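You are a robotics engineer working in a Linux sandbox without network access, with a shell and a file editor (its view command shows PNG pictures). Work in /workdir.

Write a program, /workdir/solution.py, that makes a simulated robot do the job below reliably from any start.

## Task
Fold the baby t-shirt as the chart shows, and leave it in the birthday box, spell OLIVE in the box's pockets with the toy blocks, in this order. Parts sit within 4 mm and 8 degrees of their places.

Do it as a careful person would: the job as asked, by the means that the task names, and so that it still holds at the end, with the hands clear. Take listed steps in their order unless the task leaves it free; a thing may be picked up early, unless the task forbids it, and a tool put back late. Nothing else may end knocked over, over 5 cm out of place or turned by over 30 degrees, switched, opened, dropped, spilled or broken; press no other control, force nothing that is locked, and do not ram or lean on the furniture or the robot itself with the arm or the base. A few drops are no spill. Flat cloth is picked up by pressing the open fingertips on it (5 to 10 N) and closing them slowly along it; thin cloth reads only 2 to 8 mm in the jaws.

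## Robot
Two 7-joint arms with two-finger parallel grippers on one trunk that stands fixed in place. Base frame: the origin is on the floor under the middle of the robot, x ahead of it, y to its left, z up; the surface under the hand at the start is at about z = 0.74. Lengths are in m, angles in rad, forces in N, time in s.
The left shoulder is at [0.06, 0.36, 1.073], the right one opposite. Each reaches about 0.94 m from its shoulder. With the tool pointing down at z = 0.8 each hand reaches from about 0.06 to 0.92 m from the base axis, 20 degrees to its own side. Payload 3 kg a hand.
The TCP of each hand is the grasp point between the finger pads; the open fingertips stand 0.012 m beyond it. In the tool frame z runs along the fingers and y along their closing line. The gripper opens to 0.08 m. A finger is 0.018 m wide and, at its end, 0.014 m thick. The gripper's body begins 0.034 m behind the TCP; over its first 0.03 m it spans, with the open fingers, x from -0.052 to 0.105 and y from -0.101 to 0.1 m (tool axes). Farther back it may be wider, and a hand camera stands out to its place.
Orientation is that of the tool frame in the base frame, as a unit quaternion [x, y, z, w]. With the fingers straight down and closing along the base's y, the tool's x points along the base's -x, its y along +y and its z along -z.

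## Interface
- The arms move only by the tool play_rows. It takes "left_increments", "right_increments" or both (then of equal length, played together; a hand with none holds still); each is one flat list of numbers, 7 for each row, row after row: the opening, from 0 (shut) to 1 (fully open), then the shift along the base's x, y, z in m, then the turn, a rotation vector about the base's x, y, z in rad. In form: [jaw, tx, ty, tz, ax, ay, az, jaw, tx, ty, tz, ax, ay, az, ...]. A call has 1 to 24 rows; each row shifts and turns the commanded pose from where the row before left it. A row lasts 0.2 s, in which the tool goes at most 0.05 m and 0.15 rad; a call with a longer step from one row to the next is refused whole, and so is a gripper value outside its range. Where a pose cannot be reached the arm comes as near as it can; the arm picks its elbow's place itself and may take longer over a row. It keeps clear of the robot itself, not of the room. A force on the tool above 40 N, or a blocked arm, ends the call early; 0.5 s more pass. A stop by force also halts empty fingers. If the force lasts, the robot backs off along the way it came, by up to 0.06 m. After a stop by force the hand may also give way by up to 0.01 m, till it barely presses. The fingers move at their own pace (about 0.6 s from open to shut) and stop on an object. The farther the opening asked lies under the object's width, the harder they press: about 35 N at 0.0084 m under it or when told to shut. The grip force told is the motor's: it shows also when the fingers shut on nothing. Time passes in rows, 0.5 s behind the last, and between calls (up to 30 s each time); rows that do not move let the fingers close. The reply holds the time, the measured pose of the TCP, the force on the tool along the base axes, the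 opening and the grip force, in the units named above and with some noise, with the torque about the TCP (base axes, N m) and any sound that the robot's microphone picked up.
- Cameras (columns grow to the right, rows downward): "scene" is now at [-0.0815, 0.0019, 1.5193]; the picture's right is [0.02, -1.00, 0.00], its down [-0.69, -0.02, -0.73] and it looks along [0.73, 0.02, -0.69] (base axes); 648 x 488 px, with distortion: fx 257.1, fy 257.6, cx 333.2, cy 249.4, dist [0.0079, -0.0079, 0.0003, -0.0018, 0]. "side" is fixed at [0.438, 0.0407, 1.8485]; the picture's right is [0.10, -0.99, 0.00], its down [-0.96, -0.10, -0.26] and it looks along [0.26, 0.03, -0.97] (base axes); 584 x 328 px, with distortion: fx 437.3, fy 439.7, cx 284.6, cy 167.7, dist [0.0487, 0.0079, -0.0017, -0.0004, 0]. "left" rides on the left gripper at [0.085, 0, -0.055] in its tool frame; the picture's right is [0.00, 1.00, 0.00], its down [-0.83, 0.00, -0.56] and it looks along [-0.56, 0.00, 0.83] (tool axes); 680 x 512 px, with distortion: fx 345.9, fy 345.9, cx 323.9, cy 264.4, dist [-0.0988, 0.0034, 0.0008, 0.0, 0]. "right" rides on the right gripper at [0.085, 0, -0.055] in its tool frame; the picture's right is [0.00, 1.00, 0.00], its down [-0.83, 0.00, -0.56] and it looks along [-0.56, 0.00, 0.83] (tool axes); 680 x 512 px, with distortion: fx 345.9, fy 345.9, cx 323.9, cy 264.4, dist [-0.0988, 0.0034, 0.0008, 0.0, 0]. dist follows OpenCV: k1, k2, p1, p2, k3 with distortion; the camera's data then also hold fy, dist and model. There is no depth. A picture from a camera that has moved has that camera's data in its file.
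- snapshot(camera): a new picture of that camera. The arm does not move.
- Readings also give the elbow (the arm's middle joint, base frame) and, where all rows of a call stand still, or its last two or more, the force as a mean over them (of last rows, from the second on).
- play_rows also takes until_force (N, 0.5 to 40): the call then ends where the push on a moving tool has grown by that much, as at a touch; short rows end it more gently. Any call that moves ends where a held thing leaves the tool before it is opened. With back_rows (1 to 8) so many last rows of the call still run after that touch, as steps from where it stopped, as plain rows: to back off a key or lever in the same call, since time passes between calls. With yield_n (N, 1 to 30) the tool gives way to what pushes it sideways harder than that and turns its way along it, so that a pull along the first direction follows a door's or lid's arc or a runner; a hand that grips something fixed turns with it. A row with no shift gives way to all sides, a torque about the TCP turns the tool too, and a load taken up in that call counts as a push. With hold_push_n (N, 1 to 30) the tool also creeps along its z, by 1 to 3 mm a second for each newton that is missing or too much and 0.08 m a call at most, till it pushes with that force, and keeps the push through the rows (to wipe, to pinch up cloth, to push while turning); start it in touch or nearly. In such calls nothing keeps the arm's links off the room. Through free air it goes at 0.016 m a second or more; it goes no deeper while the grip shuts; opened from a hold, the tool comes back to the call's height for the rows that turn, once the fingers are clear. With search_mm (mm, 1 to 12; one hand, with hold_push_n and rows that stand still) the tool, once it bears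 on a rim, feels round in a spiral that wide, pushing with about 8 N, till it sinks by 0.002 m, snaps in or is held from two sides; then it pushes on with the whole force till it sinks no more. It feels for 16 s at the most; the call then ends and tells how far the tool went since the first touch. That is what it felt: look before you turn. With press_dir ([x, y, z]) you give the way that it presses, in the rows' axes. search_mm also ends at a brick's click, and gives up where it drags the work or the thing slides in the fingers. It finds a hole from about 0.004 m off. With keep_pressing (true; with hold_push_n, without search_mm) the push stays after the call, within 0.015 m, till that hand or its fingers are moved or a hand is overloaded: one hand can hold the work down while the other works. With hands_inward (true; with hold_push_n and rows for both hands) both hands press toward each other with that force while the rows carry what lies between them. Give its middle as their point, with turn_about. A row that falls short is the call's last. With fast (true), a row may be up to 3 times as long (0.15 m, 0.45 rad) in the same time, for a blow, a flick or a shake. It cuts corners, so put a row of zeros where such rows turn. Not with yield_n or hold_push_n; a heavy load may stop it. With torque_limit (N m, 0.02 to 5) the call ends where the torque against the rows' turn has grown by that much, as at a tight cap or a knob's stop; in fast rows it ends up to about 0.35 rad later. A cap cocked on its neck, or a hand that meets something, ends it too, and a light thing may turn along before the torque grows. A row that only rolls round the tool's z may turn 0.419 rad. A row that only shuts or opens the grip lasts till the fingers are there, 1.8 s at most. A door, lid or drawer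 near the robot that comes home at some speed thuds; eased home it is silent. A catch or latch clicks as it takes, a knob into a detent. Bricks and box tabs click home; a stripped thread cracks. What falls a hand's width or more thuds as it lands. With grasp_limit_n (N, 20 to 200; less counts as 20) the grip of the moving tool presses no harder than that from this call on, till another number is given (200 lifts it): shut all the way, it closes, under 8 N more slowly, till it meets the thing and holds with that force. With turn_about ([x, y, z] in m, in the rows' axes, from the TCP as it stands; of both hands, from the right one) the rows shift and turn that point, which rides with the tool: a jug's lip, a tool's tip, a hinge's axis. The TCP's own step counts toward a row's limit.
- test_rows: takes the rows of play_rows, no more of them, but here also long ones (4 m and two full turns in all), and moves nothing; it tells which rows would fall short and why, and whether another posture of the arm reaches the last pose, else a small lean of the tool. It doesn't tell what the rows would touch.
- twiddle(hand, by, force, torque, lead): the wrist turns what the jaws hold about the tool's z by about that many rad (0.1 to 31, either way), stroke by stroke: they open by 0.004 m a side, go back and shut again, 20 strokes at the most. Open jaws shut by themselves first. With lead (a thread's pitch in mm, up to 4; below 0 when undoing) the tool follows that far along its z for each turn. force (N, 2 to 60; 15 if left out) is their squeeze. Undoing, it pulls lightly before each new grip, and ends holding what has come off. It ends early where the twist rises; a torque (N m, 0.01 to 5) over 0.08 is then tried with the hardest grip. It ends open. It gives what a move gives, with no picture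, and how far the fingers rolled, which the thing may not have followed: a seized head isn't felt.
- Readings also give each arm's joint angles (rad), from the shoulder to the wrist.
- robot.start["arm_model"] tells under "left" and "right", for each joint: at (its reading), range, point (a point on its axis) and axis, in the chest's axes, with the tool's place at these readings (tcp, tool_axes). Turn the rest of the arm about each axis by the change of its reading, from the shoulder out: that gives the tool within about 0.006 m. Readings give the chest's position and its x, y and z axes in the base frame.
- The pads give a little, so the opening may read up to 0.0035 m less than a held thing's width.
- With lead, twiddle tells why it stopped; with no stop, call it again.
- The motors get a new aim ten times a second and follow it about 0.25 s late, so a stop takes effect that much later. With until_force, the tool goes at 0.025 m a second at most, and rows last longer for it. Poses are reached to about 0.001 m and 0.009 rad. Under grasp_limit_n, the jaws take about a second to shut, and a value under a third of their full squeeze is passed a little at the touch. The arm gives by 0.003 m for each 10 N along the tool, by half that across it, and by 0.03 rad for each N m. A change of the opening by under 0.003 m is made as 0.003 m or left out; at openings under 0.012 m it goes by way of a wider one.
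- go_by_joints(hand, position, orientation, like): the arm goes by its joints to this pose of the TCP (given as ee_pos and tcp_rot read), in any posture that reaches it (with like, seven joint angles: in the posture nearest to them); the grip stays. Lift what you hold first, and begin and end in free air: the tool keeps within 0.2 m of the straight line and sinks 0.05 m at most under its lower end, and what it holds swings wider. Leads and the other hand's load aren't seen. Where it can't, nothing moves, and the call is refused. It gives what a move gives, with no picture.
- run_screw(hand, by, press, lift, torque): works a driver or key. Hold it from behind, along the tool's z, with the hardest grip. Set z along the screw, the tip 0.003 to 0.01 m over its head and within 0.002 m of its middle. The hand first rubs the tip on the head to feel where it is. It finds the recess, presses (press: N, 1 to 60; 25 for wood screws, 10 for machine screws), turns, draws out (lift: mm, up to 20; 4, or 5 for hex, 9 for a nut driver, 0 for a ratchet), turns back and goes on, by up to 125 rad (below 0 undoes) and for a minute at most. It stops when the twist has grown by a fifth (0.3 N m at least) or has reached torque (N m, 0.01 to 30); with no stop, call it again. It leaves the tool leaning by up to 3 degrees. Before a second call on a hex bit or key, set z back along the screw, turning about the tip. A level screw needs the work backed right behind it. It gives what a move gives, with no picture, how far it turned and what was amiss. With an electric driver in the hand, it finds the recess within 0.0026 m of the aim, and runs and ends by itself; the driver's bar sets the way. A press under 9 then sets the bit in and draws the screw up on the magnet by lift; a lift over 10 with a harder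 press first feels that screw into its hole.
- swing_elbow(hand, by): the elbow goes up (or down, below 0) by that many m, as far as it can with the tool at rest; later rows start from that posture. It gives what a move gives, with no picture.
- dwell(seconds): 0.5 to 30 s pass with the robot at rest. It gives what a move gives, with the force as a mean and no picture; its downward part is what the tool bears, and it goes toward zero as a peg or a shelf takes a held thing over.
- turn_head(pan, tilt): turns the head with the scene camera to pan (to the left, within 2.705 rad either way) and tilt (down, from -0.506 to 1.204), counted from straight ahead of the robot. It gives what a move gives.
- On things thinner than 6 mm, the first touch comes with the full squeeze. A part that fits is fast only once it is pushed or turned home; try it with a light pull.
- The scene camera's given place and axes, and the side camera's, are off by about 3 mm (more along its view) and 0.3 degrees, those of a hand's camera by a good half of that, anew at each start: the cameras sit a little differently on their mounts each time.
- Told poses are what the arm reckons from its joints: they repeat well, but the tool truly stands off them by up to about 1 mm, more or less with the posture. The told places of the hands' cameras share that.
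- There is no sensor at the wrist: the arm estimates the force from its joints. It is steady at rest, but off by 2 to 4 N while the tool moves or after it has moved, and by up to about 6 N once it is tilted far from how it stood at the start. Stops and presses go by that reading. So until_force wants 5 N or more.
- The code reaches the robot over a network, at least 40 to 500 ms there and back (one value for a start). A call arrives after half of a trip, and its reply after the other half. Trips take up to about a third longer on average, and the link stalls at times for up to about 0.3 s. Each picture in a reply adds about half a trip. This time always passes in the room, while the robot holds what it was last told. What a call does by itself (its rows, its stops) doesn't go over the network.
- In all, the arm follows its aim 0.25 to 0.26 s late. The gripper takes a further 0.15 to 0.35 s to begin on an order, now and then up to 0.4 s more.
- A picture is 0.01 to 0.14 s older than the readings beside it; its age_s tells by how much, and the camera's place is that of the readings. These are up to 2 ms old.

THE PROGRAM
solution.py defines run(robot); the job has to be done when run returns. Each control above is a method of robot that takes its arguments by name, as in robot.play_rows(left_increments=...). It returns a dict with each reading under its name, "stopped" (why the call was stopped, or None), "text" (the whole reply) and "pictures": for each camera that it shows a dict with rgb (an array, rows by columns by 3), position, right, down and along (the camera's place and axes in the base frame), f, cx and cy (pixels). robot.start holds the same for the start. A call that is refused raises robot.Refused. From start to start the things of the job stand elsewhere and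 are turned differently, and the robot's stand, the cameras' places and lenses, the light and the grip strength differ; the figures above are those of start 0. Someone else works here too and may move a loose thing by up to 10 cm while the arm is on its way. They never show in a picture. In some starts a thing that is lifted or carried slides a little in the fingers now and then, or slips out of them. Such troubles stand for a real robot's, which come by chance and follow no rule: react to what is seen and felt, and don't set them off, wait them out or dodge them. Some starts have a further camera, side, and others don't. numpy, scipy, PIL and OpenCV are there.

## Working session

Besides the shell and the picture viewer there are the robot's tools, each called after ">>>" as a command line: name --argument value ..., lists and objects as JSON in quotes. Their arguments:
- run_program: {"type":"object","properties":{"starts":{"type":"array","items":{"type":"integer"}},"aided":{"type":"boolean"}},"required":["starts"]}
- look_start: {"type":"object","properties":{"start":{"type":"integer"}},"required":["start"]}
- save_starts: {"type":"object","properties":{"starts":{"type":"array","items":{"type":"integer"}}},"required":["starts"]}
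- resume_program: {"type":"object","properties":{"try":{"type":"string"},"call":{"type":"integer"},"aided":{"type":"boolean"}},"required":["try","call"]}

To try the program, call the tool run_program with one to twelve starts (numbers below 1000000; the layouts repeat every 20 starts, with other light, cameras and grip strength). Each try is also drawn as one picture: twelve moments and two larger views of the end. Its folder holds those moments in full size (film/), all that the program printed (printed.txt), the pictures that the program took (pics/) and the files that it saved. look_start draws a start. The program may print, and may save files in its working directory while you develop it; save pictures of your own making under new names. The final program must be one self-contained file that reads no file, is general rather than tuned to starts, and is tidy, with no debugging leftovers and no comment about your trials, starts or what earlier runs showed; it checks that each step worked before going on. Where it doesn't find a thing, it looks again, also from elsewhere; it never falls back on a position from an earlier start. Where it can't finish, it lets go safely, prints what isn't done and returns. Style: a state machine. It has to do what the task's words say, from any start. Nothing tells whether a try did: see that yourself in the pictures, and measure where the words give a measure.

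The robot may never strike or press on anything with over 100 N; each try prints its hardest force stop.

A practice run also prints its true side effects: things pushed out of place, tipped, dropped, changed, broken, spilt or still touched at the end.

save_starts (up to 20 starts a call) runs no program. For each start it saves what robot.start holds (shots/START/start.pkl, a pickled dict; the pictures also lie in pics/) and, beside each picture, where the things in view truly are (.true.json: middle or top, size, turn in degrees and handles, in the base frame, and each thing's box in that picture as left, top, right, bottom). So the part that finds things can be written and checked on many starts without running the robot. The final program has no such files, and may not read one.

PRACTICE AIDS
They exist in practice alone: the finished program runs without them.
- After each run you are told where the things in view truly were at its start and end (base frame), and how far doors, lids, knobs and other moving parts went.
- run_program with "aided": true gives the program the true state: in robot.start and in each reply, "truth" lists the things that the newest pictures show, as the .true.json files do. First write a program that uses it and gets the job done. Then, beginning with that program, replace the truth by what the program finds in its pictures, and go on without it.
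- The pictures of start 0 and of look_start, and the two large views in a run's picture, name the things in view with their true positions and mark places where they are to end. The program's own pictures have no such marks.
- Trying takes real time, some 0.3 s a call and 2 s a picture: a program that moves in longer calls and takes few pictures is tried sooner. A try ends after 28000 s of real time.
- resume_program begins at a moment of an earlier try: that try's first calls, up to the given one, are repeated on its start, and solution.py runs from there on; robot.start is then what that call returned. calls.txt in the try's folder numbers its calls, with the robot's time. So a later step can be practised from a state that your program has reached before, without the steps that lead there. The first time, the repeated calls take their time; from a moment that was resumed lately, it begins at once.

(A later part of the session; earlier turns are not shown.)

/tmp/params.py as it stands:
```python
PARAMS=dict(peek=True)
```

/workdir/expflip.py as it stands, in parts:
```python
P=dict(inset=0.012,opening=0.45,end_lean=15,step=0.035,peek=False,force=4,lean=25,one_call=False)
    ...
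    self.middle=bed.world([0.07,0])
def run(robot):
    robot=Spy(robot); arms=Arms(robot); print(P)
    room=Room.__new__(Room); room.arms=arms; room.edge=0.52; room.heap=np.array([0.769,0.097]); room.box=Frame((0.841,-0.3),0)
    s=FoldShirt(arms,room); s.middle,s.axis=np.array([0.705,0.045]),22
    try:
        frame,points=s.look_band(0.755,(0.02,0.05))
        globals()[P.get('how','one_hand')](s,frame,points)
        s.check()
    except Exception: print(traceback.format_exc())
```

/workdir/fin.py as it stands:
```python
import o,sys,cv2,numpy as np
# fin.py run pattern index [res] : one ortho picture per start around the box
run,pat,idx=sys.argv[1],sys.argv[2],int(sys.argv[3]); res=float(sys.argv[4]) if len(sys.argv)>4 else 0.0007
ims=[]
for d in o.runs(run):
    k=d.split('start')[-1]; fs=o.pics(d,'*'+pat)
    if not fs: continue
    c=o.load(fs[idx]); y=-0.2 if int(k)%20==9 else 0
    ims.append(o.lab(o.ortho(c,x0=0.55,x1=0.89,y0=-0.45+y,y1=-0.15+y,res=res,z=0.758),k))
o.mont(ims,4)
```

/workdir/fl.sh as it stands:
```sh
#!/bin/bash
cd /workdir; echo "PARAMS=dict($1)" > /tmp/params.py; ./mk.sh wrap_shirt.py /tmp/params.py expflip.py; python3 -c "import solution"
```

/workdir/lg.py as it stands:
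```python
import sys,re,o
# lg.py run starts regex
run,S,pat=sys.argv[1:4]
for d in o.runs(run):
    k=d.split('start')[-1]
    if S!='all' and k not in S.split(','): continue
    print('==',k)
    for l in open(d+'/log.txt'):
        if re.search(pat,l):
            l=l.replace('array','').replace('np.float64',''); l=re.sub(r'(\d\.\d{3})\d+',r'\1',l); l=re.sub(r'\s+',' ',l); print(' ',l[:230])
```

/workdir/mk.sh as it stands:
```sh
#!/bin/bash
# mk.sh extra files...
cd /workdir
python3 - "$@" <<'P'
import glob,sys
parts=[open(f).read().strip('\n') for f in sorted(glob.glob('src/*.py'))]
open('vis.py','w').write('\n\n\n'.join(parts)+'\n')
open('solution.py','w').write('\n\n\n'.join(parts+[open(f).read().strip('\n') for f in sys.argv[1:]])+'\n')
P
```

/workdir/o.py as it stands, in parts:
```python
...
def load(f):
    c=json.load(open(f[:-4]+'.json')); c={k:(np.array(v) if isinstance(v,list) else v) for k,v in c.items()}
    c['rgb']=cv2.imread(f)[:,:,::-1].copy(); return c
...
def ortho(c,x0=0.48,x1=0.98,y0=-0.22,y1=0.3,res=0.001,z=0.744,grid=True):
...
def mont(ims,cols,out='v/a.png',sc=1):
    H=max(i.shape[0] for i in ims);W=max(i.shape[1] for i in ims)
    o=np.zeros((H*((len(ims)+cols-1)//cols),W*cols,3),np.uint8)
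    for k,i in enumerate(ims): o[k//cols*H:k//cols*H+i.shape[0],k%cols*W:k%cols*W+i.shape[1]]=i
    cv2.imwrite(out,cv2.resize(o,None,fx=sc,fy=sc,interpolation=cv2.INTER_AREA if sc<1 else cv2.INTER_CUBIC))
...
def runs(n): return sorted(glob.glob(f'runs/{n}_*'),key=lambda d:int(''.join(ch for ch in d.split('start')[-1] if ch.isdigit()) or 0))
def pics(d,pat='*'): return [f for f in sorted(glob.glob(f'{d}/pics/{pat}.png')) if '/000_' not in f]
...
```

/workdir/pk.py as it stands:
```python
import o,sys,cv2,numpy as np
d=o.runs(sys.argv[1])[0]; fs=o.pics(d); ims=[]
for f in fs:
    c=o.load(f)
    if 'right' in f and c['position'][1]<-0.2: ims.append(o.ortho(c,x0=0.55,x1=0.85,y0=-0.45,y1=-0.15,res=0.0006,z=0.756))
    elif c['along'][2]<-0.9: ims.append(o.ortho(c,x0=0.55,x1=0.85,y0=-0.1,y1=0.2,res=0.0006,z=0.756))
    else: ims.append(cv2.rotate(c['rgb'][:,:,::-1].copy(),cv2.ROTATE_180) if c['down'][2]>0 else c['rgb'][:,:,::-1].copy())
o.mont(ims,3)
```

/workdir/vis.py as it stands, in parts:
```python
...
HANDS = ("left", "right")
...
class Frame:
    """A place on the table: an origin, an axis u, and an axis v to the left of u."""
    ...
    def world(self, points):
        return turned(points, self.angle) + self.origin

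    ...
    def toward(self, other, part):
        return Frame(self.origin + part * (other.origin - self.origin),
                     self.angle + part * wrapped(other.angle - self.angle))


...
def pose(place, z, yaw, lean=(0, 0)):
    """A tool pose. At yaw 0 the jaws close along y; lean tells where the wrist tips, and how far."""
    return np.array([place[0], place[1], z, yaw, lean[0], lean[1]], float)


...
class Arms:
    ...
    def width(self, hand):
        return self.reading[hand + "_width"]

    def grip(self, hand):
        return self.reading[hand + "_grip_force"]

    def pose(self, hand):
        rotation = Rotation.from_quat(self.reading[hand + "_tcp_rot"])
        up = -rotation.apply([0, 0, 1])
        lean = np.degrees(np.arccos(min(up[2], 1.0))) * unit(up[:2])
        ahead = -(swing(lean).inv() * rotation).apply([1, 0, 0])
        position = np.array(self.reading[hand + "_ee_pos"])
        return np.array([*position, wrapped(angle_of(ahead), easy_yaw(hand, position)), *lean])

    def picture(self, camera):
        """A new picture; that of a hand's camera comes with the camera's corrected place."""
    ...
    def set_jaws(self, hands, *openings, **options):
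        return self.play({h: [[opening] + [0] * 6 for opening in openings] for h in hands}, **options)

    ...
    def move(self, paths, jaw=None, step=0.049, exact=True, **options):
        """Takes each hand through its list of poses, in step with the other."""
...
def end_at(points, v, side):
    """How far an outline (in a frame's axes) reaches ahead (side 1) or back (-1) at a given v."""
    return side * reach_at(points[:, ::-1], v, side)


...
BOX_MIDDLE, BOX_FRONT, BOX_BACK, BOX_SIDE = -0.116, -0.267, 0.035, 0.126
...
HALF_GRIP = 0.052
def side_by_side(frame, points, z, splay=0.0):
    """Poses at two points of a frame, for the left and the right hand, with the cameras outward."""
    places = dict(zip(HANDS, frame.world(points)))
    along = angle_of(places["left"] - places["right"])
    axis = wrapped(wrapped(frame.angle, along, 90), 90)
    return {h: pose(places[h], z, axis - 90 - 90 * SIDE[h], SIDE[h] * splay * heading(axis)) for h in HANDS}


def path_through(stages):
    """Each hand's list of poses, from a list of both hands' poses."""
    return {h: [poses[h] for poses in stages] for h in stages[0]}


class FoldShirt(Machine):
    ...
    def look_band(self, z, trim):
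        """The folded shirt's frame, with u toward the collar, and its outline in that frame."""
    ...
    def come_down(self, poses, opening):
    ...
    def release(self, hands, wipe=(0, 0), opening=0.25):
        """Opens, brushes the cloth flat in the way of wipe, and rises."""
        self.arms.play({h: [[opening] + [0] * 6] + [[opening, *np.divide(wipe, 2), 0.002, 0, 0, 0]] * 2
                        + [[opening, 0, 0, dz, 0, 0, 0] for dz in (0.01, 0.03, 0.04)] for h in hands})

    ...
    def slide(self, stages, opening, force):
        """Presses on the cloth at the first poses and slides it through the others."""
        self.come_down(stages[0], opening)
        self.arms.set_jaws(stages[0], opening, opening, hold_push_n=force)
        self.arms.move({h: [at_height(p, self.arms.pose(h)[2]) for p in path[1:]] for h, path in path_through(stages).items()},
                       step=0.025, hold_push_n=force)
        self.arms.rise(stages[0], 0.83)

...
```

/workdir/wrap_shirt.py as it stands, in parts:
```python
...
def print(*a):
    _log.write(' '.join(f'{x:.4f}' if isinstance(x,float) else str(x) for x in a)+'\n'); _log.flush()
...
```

View /workdir/v/a.png

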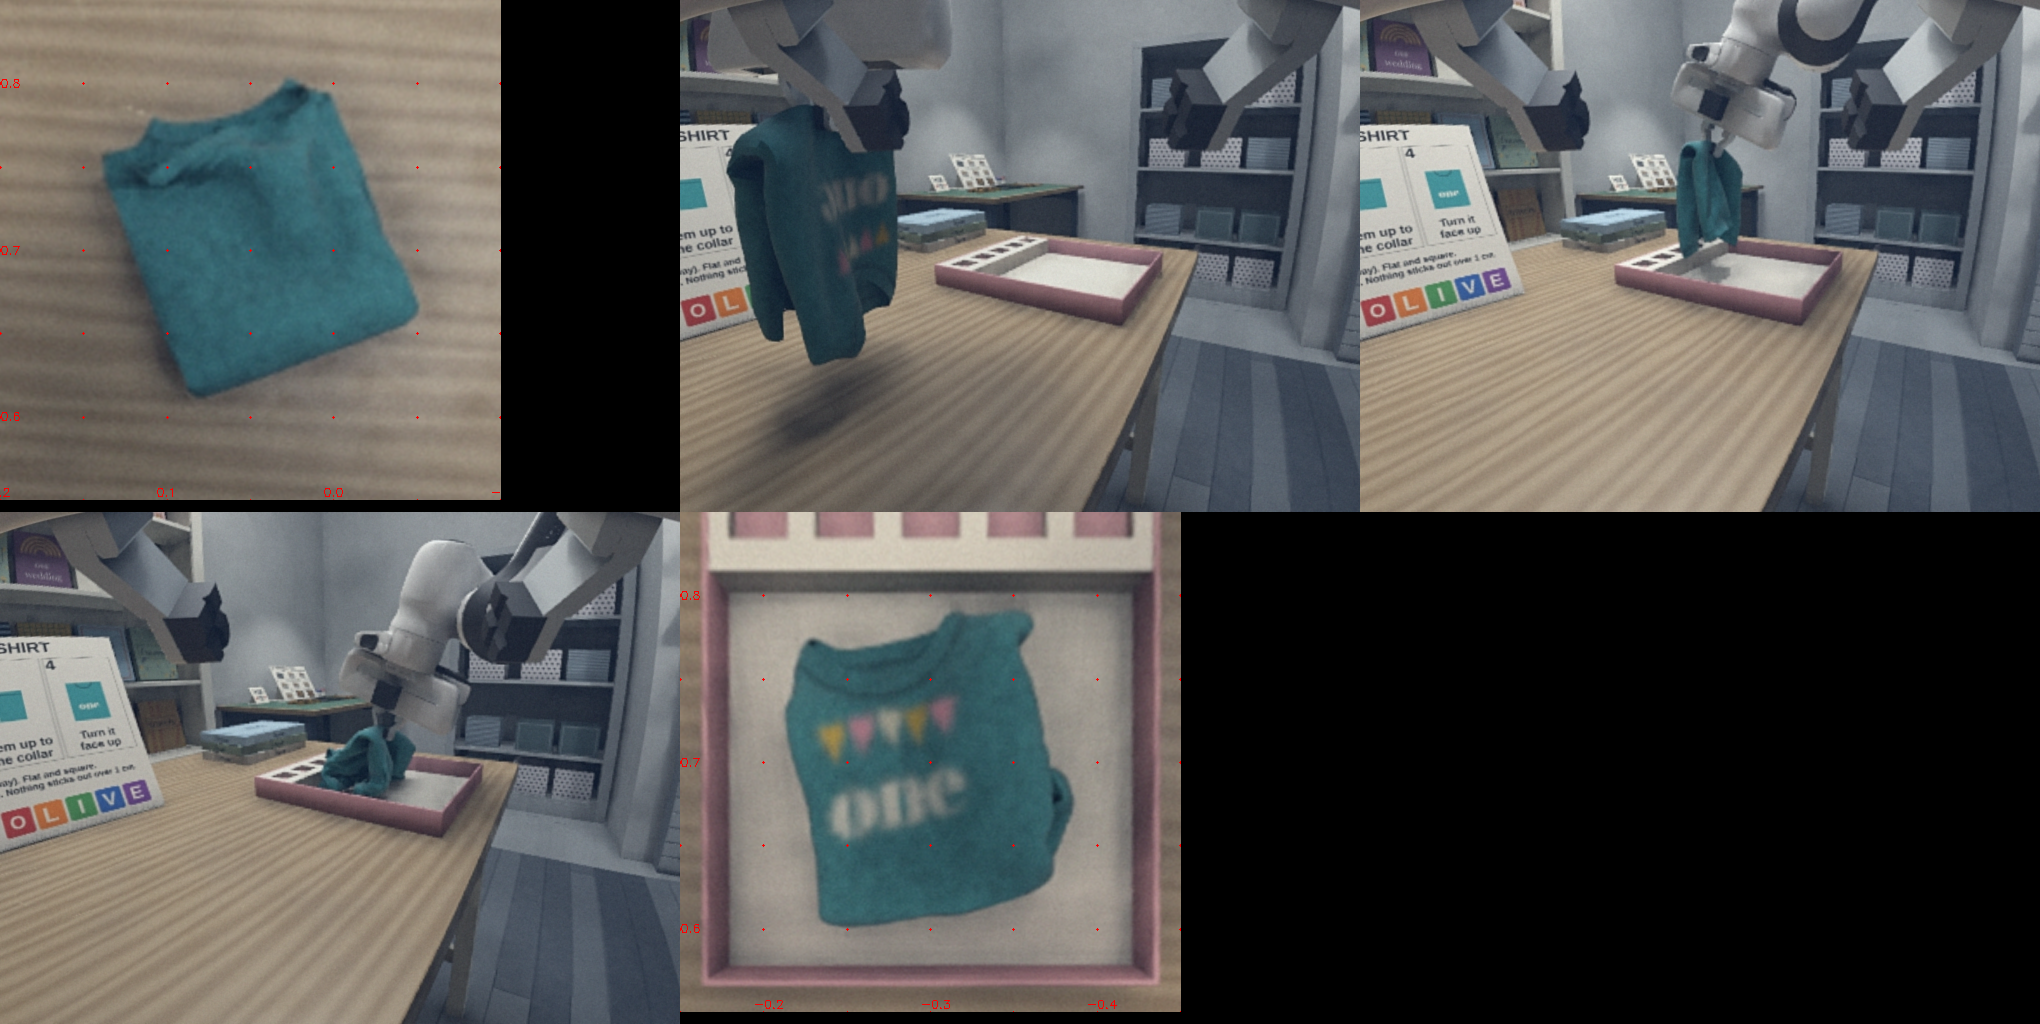

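```bash
cd /workdir && python3 - <<'E'
s=open('expflip.py').read()
s=s.replace("def run(robot):",'''def shift(self,frame,goal):
    stages=[frame.toward(goal,part) for part in np.linspace(0,1,9 if abs(goal.angle-frame.angle)>60 else 3)]
    self.slide([{"right":pose(st.origin,0.772,st.angle)} for st in stages],0.95,6)
    self.middle,self.axis=goal.origin,goal.angle
    return self.look_band(0.755,(0.02,0.05))
def two_hands(self,frame,points):
    """end=+1: by the collar end, -1: by the fold"""
    arms=self.arms; box=self.room.box; end=P['end']
    frame,points=shift(self,frame,Frame((0.635,0.0),5 if end>0 else 185))
    if end>0: frame=Frame(frame.origin,frame.angle+180); points=-points
    hg=P.get('half',HALF_GRIP); across=hg*np.array([-1,1])
    folds=np.array([end_at(points,v,-1)+P['inset'] for v in across]); fold=folds.mean()
    hang=points[:,0].max()-fold
    def at(place,u,z,lean=0.0,skew=1.0,wide=0.0,tilt=0.0):
        poses=side_by_side(place,[[u+skew*(f-fold),v+np.sign(v)*wide] for f,v in zip(folds,across)],z,10+tilt)
        return {h:p+[0,0,0,0,*(lean*place.u)] for h,p in poses.items()}
    self.come_down(at(frame,fold,0.762),P['opening'])
    arms.set_jaws(HANDS,P['opening'],0.0,hold_push_n=P['force'])
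    print('pinch',[(arms.pose(h),arms.width(h),arms.grip(h)) for h in HANDS])
    k=dict(wide=P.get('wide',0.0),tilt=P.get('tilt',0.0))
    lift=[at(frame,fold+hang*0.8*(1-np.cos(t)),0.76+0.85*hang*np.sin(t),**k) for t in (0.4,0.8,1.2)]
    over=Frame(frame.world([fold+hang*0.7,0]),frame.angle)
    bed=Frame(box.world([BOX_FRONT+0.188,BOX_SIDE-P.get('side',0.095)]),box.angle+180)
    L=P['lean']; top=P.get('top',0.975)
    carry=[at(over.toward(bed,part),0,top,L*part,**k) for part in (0.25,0.5,0.75)]+[at(bed,0,top-0.015,L,**k)]
    lay=[at(bed,u,z,L+(P['end_lean']-L)*u/0.15,**k) for u,z in P.get('lay',((0,0.925),(0.02,0.89),(0.06,0.845),(0.105,0.8),(0.14,0.775),(0.15,0.768)))]
    if P['one_call']: arms.move(path_through(lift+[at(over,0,top,**k)]+carry+lay),step=P['step'],exact=False)
    else:
        arms.move(path_through(lift+[at(over,0,top,**k)]),step=P['step'])
        if P['peek']: arms.picture('scene')
        arms.move(path_through(carry),step=P['step'])
        if P['peek']: arms.picture('scene'); arms.picture('left')
        arms.move(path_through(lay),step=0.025,exact=False)
    print('laid',[arms.width(h) for h in HANDS])
    self.release(HANDS,opening=P.get('let',0.28),wipe=P.get('wipe',0)*bed.u)
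    self.middle=bed.world([0.07,0])
def run(robot):''')
open('expflip.py','w').write(s)
E
./fl.sh "peek=True,how='two_hands',end=1,inset=0.016,opening=0.55,half=0.055"
```

```text
(no output)
```

>>> resume_program --try "018_start8" --call 56 --aided true

```text
start 8: the program ran to its end; ended at 226 s after 20 calls; force stops 0; side effects: none; picture: runs/020_start8/film.png
truly, at the start (base frame, m): birthday box top [0.69, -0.3, 0.744], turned -90.0 degrees; baby t-shirt middle [0.769, 0.097, 0.761], its own corners (two of the hem, then the upper outer ends) [[0.739, 0.002, 0.742], [0.781, 0.033, 0.762], [0.884, 0.055, 0.743], [0.702, 0.171, 0.741]], the middle of its top edge [0.86, 0.099, 0.748], 27% lying open; red toy block middle [0.715, 0.296, 0.756], turned -51.0 degrees; orange toy block middle [0.708, 0.357, 0.756], turned -93.0 degrees; green toy block middle [0.867, 0.342, 0.756], turned -102.0 degrees; blue toy block middle [0.857, 0.442, 0.756], turned -43.0 degrees; purple toy block middle [0.79, 0.461, 0.756], turned -96.0 degrees; birthday box middle [0.725, -0.3, 0.757], turned -90.0 degrees
truly, at the end (base frame, m): birthday box top [0.69, -0.3, 0.744], turned -90.0 degrees; baby t-shirt middle [0.73, -0.24, 0.769], its own corners (two of the hem, then the upper outer ends) [[0.697, -0.262, 0.751], [0.647, -0.276, 0.76], [0.756, -0.273, 0.787], [0.726, -0.229, 0.783]], the middle of its top edge [0.73, -0.173, 0.778], 26% lying open; red toy block middle [0.715, 0.296, 0.756], turned -51.0 degrees; orange toy block middle [0.708, 0.357, 0.756], turned -93.0 degrees; green toy block middle [0.867, 0.342, 0.756], turned -102.0 degrees; blue toy block middle [0.857, 0.442, 0.756], turned -43.0 degrees; purple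 toy block middle [0.79, 0.461, 0.756], turned -96.0 degrees; birthday box middle [0.725, -0.3, 0.757], turned -90.0 degrees
```

```bash
cd /workdir; d=$(ls -d runs/* | tail -1); echo $d; cat $d/log.txt | cut -c1-250; python3 pk.py ${d:5:3}
```

```text
runs/020_start8
{'inset': 0.016, 'opening': 0.55, 'end_lean': 15, 'step': 0.035, 'peek': True, 'force': 4, 'lean': 25, 'one_call': False, 'how': 'two_hands', 'end': 1, 'half': 0.055}
      truth {'top_z': 0.779, 'own_corners': [[0.773, 0.074, 0.753], [0.767, 0.111, 0.756], [0.731, 0.015, 0.755], [0.714, 0.079, 0.752]], 'lies_open': 0.26, 'neck': [0.786, 0.067, 0.742]}
    band [0.7048 0.0455] 21.6985 length 0.1686 widths [0.1439 0.1461 0.1463 0.1458 0.1454 0.1486 0.1473]
      truth {'top_z': 0.778, 'own_corners': [[0.713, 0.009, 0.752], [0.715, 0.05, 0.749], [0.656, -0.035, 0.753], [0.656, 0.032, 0.752]], 'lies_open': 0.26, 'neck': [0.723, 0.001, 0.742]}
    band [0.6391 0.0014] 5.7206 length 0.1686 widths [0.1426 0.1452 0.1448 0.1448 0.1441 0.1474 0.1458]
pinch [(array([  0.696 ,   0.0614,   0.7614, -84.2224,  -0.7379,   9.7933]), 0.0048, 22.8), (array([ 0.7112, -0.0455,  0.7618, 95.6151,  0.9712, -9.8637]), 0.0033, 23.1)]
      truth {'top_z': 0.974, 'own_corners': [[0.78, -0.276, 0.964], [0.766, -0.228, 0.958], [0.819, -0.274, 0.893], [0.79, -0.242, 0.891]], 'lies_open': 0.15, 'neck': [0.772, -0.165, 0.866]}
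laid [0.0048, 0.0033]
      truth {'top_z': 0.83, 'own_corners': [[0.697, -0.262, 0.751], [0.647, -0.276, 0.76], [0.756, -0.273, 0.787], [0.726, -0.229, 0.783]], 'lies_open': 0.26, 'neck': [0.73, -0.173, 0.778]}
      tbox [0.725, -0.3, 0.757] -90.0000
    box (array([ 0.8409, -0.3011]), 0.375)
    final [ 0.7366 -0.2399] 31.2859 length 0.2357 widths [0.1035 0.1427 0.1711 0.1401 0.1357 0.1346 0.0736] 0.1767
```

View /workdir/v/a.png

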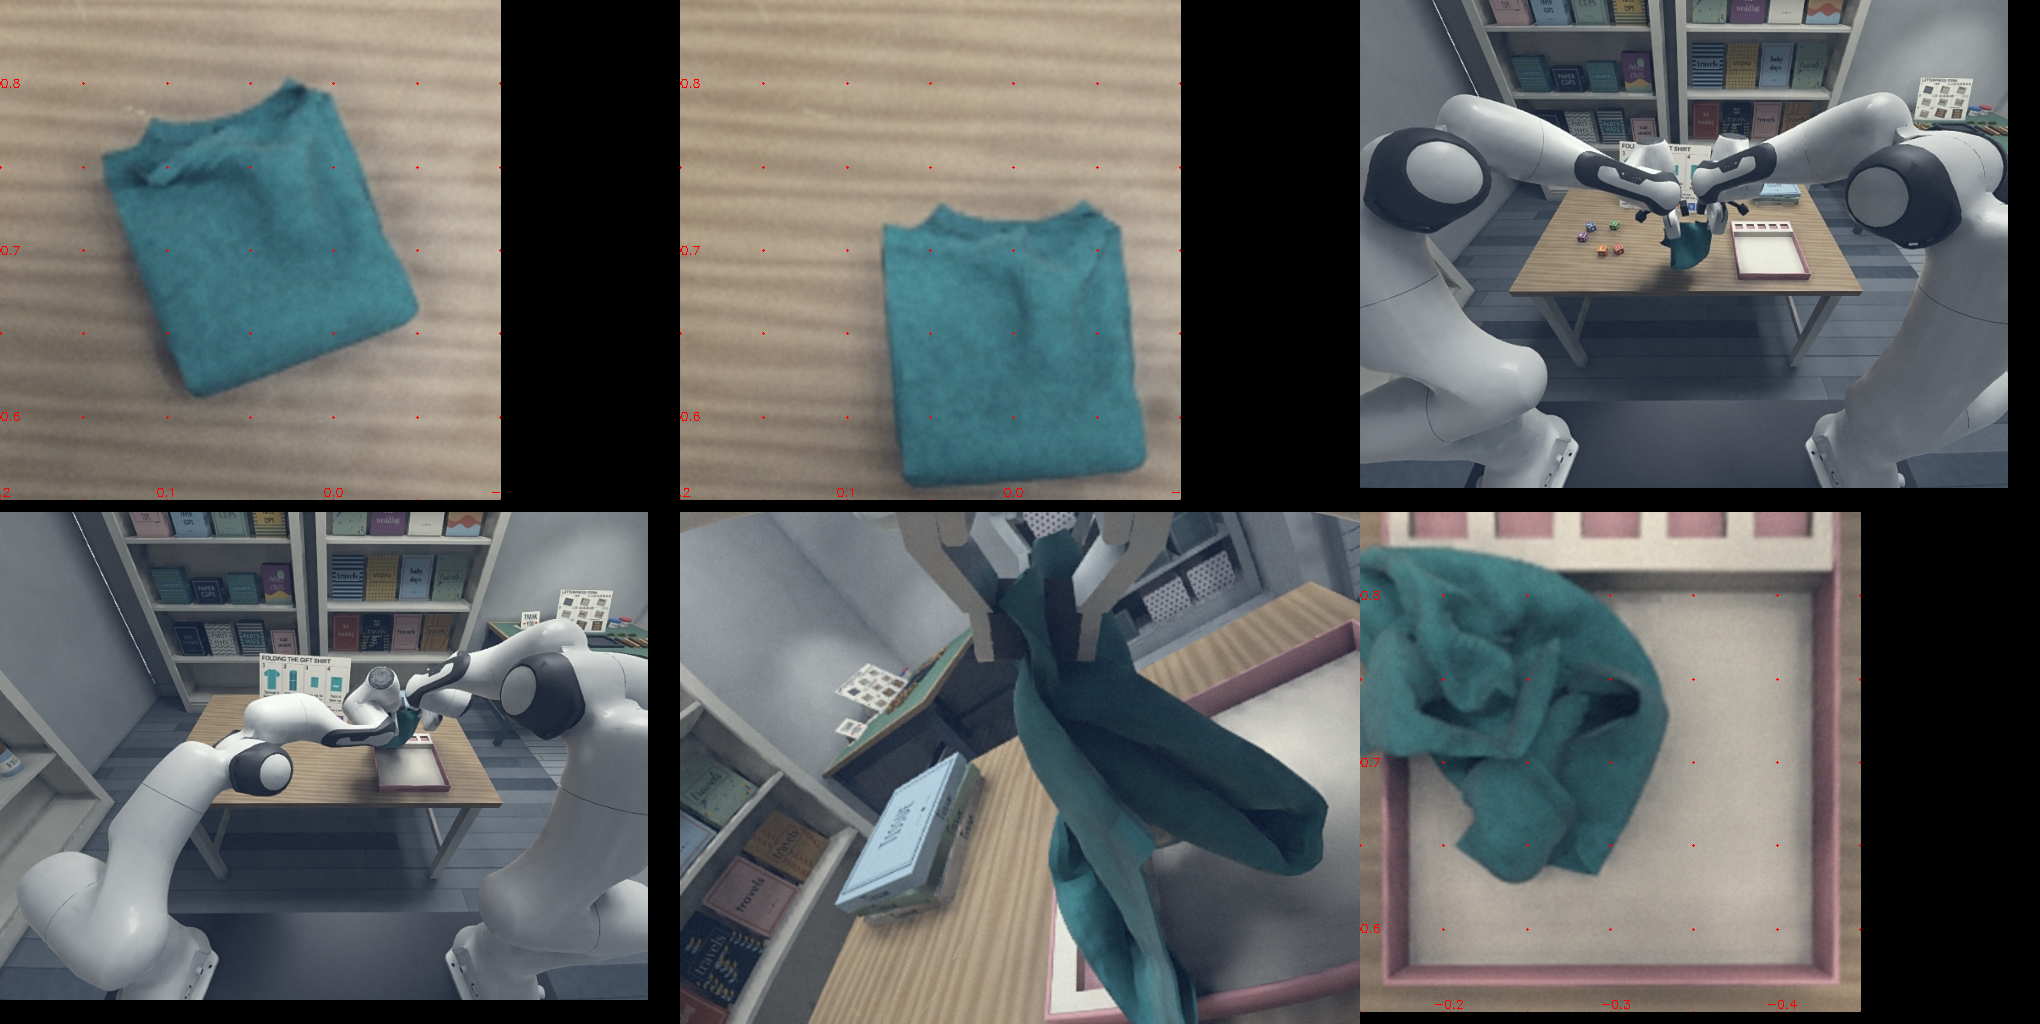

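```bash
cd /workdir && sed -i "s/if P\['peek'\]: arms.picture('scene')$/if P['peek']: arms.picture('left')/; s/if P\['peek'\]: arms.picture('scene'); arms.picture('left')/if P['peek']: arms.picture('right'); arms.picture('left')/" expflip.py && cat > pk.py <<'E'
import o,sys,cv2,numpy as np
d=o.runs(sys.argv[1])[0]; fs=o.pics(d); ims=[]
for f in fs[int(sys.argv[2]) if len(sys.argv)>2 else 0:]:
    c=o.load(f)
    if f==fs[-1]: ims.append(o.ortho(c,x0=0.55,x1=0.85,y0=-0.45,y1=-0.15,res=0.0007,z=0.756))
    elif c['position'][2]>1.15 and c['along'][2]<-0.9: ims.append(o.ortho(c,x0=0.5,x1=0.8,y0=-0.13,y1=0.17,res=0.0007,z=0.756))
    else: ims.append(cv2.resize(cv2.rotate(c['rgb'][:,:,::-1].copy(),cv2.ROTATE_180),None,fx=0.83,fy=0.83)[:,70:500])
o.mont(ims,5)
E
./fl.sh "peek=True,how='two_hands',end=-1,inset=0.014,opening=0.5,half=0.052"
```

```text
(no output)
```

>>> resume_program --try "018_start8" --call 56

```text
start 8: the program ran to its end; ended at 231 s after 20 calls; force stops 0; side effects: none; picture: runs/021_start8/film.png
truly, at the start (base frame, m): birthday box top [0.69, -0.3, 0.744], turned -90.0 degrees; baby t-shirt middle [0.769, 0.097, 0.761], its own corners (two of the hem, then the upper outer ends) [[0.739, 0.002, 0.742], [0.781, 0.033, 0.762], [0.884, 0.055, 0.743], [0.702, 0.171, 0.741]], the middle of its top edge [0.86, 0.099, 0.748], 27% lying open; red toy block middle [0.715, 0.296, 0.756], turned -51.0 degrees; orange toy block middle [0.708, 0.357, 0.756], turned -93.0 degrees; green toy block middle [0.867, 0.342, 0.756], turned -102.0 degrees; blue toy block middle [0.857, 0.442, 0.756], turned -43.0 degrees; purple toy block middle [0.79, 0.461, 0.756], turned -96.0 degrees; birthday box middle [0.725, -0.3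, 0.757], turned -90.0 degrees
truly, at the end (base frame, m): birthday box top [0.69, -0.3, 0.744], turned -90.0 degrees; baby t-shirt middle [0.666, -0.265, 0.759], its own corners (two of the hem, then the upper outer ends) [[0.725, -0.255, 0.752], [0.709, -0.339, 0.759], [0.684, -0.232, 0.757], [0.701, -0.291, 0.759]], the middle of its top edge [0.76, -0.247, 0.745], 28% lying open; red toy block middle [0.715, 0.296, 0.756], turned -51.0 degrees; orange toy block middle [0.708, 0.357, 0.756], turned -93.0 degrees; green toy block middle [0.867, 0.342, 0.756], turned -102.0 degrees; blue toy block middle [0.857, 0.442, 0.756], turned -43.0 degrees; purple toy block middle [0.79, 0.461, 0.756], turned -96.0 degrees; birthday box middle [0.725, -0.3, 0.757], turned -90.0 degrees
```

```bash
cd /workdir; d=$(ls -d runs/* | tail -1); echo $d; cat $d/log.txt | cut -c1-250; python3 pk.py ${d:5:3} 1
```

```text
runs/021_start8
{'inset': 0.014, 'opening': 0.5, 'end_lean': 15, 'step': 0.035, 'peek': True, 'force': 4, 'lean': 25, 'one_call': False, 'how': 'two_hands', 'end': -1, 'half': 0.052}
    band [0.7048 0.0455] 21.6985 length 0.1686 widths [0.1439 0.1461 0.1463 0.1458 0.1454 0.1486 0.1473]
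    band [ 0.6301 -0.0011] 176.9610 length 0.1735 widths [0.1504 0.1506 0.1483 0.1472 0.1446 0.1473 0.1455]
pinch [(array([  0.6987,   0.0458,   0.7623, -93.5798,   0.3828,   9.65  ]), 0.007, 22.8), (array([ 0.6943, -0.0561,  0.763 , 86.9081, -0.2671, -9.8972]), 0.0067, 22.9)]
laid [0.0067, 0.0067]
    box (array([ 0.841, -0.301]), 0.25)
    final [ 0.6747 -0.2668] -1.0848 length 0.1808 widths [0.1381 0.1641 0.1622 0.158  0.149  0.1471 0.1491] 0.1681
```

View /workdir/v/a.png

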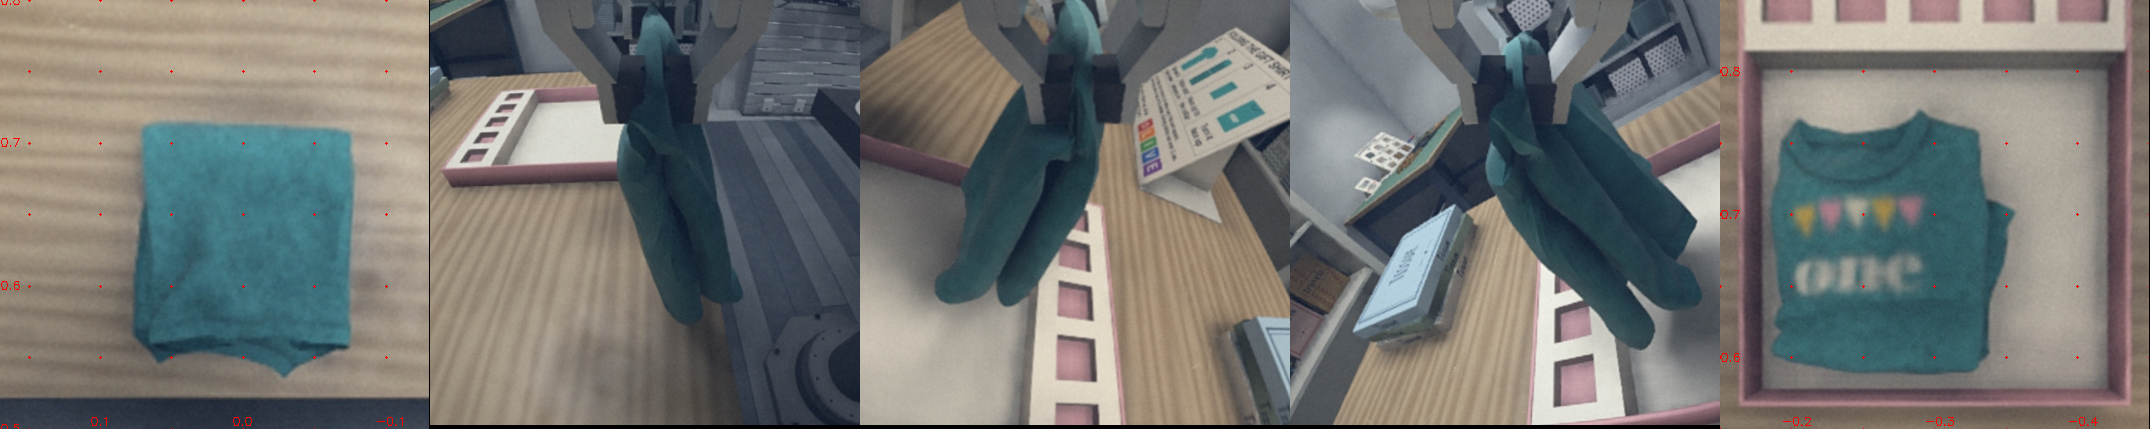

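```bash
cd /workdir && python3 lg.py 013 all 'band|final|laid' | cut -c1-150 | head -70; python3 fin.py 013 right 1 0.0008
```

```text
== 0
   band [0.712 0.026] 87.491 length 0.343 widths [0.152 0.144 0.131 0.118 0.118 0.117] 
   band [0.647 0.053] 163.986 length 0.340 widths [0.158 0.145 0.133 0.123 0.119 0.119] 
   band [0.623 0.058] 165.293 length 0.177 widths [0.153 0.150 0.146 0.140 0.135 0.137] 
   laid {'left': (([ 0.608, -0.206 , 0.770, -89.835, -15.555, 10.148]), 0.006, 35.2), 'right': (([ 0.607, -0.309, 0.769, 90.164, -15.124, -10.114]), 0
   final ((0.674, -0.255), (0.181, 0.148), -0.0) 0.024 
== 1
   band [0.716 0.044] 86.274 length 0.332 widths [0.148 0.139 0.128 0.116 0.117 0.073] 
   band [0.648 0.057] 164.855 length 0.332 widths [0.153 0.143 0.133 0.121 0.120 0.085] 
   band [0.621 0.066] 167.921 length 0.167 widths [0.149 0.147 0.146 0.140 0.135 0.134] 
   laid {'left': (([ 0.608, -0.207, 0.771 , -89.425 , -15.762, 10.259]), 0.006, 39.4), 'right': (([ 0.606, -0.312, 0.768, 90.164, -15.448, -9.950]), 0
   final ((0.669, -0.266), (0.167, 0.152), 2.663) 0.021 
== 2
   band [0.722 0.046] 87.867 length 0.342 widths [0.145 0.138 0.129 0.121 0.113 0.117] 
   band [0.655 0.066] 162.534 length 0.334 widths [0.150 0.143 0.135 0.128 0.124 0.118] 
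   band [0.623 0.065] 167.702 length 0.186 widths [0.147 0.146 0.142 0.136 0.135 0.135] 
   laid {'left': (([ 0.609, -0.208 , 0.769, -90.082 , -14.962 , 9.935]), 0.005, 20.2), 'right': (([ 0.608, -0.312, 0.768, 90.410, -15.013 , -10.059]),
   final ((0.690, -0.261), (0.158, 0.186), 83.796) 0.025 
== 3
   band [0.719 0.033] 91.360 length 0.344 widths [0.144 0.141 0.136 0.139 0.140 0.139] 
   band [0.646 0.048] 164.005 length 0.327 widths [0.148 0.141 0.137 0.140 0.140 0.143] 
   band [0.616 0.061] 164.412 length 0.186 widths [0.145 0.148 0.145 0.142 0.140 0.14 ] 
   laid {'left': (([ 0.609, -0.204, 0.769, -90.246, -15.609, 10.291]), 0.003, 27.8), 'right': (([ 0.608, -0.309, 0.768, 90.246, -14.947, -9.957]), 0.0
   final ((0.688, -0.258), (0.161, 0.192), 83.990) 0.026 
== 4
   band [0.725 0.035 ] 89.035 length 0.347 widths [0.143 0.141 0.136 0.133 0.131 0.130] 
   band [0.652 0.050] 164.470 length 0.344 widths [0.146 0.142 0.136 0.133 0.132 0.131] 
   band [0.625 0.064] 163.166 length 0.188 widths [0.143 0.145 0.142 0.139 0.136 0.138] 
   laid {'left': (([ 0.606, -0.206, 0.770, -89.589, -15.909, 10.118]), 0.008, 20.9), 'right': (([ 0.605, -0.311, 0.769 , 89.835, -15.556, -9.986]), 0.
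   final ((0.656, -0.262), (0.145, 0.183), 90.0) 0.023 
== 5
   band [0.717 0.039] 88.977 length 0.344 widths [0.141 0.137 0.131 0.128 0.125 0.129] 
   band [0.696 0.048 ] 23.081 length 0.341 widths [0.140 0.138 0.132 0.130 0.128 0.135] 
   band [0.703 0.050] 23.741 length 0.177 widths [0.140 0.137 0.14 0.139 0.137 0.137] 
   band [0.635 0.015] 167.837 length 0.185 widths [0.143 0.141 0.141 0.138 0.136 0.136] 
   laid {'left': (([ 0.606, -0.206, 0.767, -90.328, -15.350, 10.216 ]), 0.003, 22.1), 'right': (([ 0.606, -0.310, 0.768, 90.082 , -14.962 , -9.935]), 
   final ((0.681, -0.259), (0.155, 0.189), 88.726) 0.025 
== 6
   band [0.719 0.047] 88.737 length 0.345 widths [0.143 0.140 0.137 0.136 0.135 0.132] 
   band [0.699 0.046] 24.613 length 0.342 widths [0.143 0.142 0.138 0.136 0.140 0.136] 
   band [0.709 0.052] 28.644 length 0.177 widths [0.141 0.142 0.140 0.139 0.138 0.138 ] 
   band [0.633 0.010] 168.809 length 0.182 widths [0.143 0.143 0.141 0.140 0.137 0.137] 
   laid {'left': (([ 0.607, -0.204, 0.770, -90. , -15.377, 10.495]), 0.004, 44.7), 'right': (([ 0.606, -0.31 , 0.769, 90.574, -15.240, -9.999]), 0.005
   final ((0.678, -0.263), (0.152, 0.187), 85.236) 0.025 
== 8
   band [0.720 0.041] 87.964 length 0.340 widths [0.143 0.139 0.129 0.120 0.118 0.118] 
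   band [0.699 0.047] 23.055 length 0.338 widths [0.142 0.139 0.130 0.121 0.121 0.121] 
   band [0.704 0.052] 24.490 length 0.175 widths [0.141 0.142 0.140 0.136 0.133 0.134] 
   band [0.637 0.009] 169.580 length 0.179 widths [0.144 0.145 0.142 0.138 0.133 0.133 ] 
   laid {'left': (([ 0.608, -0.207, 0.769, -90.246, -15.186, 10.198]), 0.005, 22.6), 'right': (([ 0.607, -0.311 , 0.769, 89.918 , -14.975, -10.076]), 
   final ((0.680, -0.259), (0.150, 0.183), 87.336) 0.024 
== 10
   band [0.717 0.032] 89.853 length 0.345 widths [0.145 0.142 0.134 0.129 0.12 0.125] 
   band [0.700 0.043] 22.692 length 0.343 widths [0.144 0.141 0.134 0.129 0.123 0.124] 
   band [0.707 0.043] 25.490 length 0.174 widths [0.142 0.143 0.142 0.139 0.136 0.14 ] 
   band [0.636 0.007 ] 167.391 length 0.179 widths [0.144 0.145 0.143 0.139 0.135 0.138] 
   laid {'left': (([ 0.607, -0.206, 0.771, -90. , -15.700, 10.331]), 0.007, 25.9), 'right': (([ 0.608, -0.311, 0.771, 90.492, -15.582, -9.832]), 0.008
   final ((0.655, -0.259), (0.148, 0.170), 88.652) 0.022 
== 11
   band [0.719 0.038] 85.750 length 0.340 widths [0.147 0.137 0.127 0.119 0.117 0.118] 
   band [0.700 0.044] 23.795 length 0.339 widths [0.146 0.140 0.129 0.120 0.121 0.125] 
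   band [0.706 0.050] 25.467 length 0.172 widths [0.144 0.142 0.140 0.135 0.132 0.131] 
   laid {'right': (([ 0.627, -0.300, 0.768, 90. , -15.194, -0.081]), 0.004, 32.6)} 
   final ((0.701, -0.294), (0.145, 0.185), 90.0) 0.022 
== 12
   band [0.717 0.034] 88.035 length 0.339 widths [0.146 0.138 0.124 0.117 0.112 0.122] 
   band [0.697 0.040] 23.253 length 0.335 widths [0.148 0.140 0.131 0.120 0.117 0.124 ] 
   band [0.697 0.040] 23.334 length 0.335 widths [0.148 0.140 0.130 0.12 0.116 0.124] 
   band [0.697 0.038] 24.172 length 0.332 widths [0.147 0.140 0.132 0.121 0.115 0.118] 
   band [0.703 0.034 ] 23.092 length 0.173 widths [0.146 0.144 0.141 0.136 0.132 0.132] 
```

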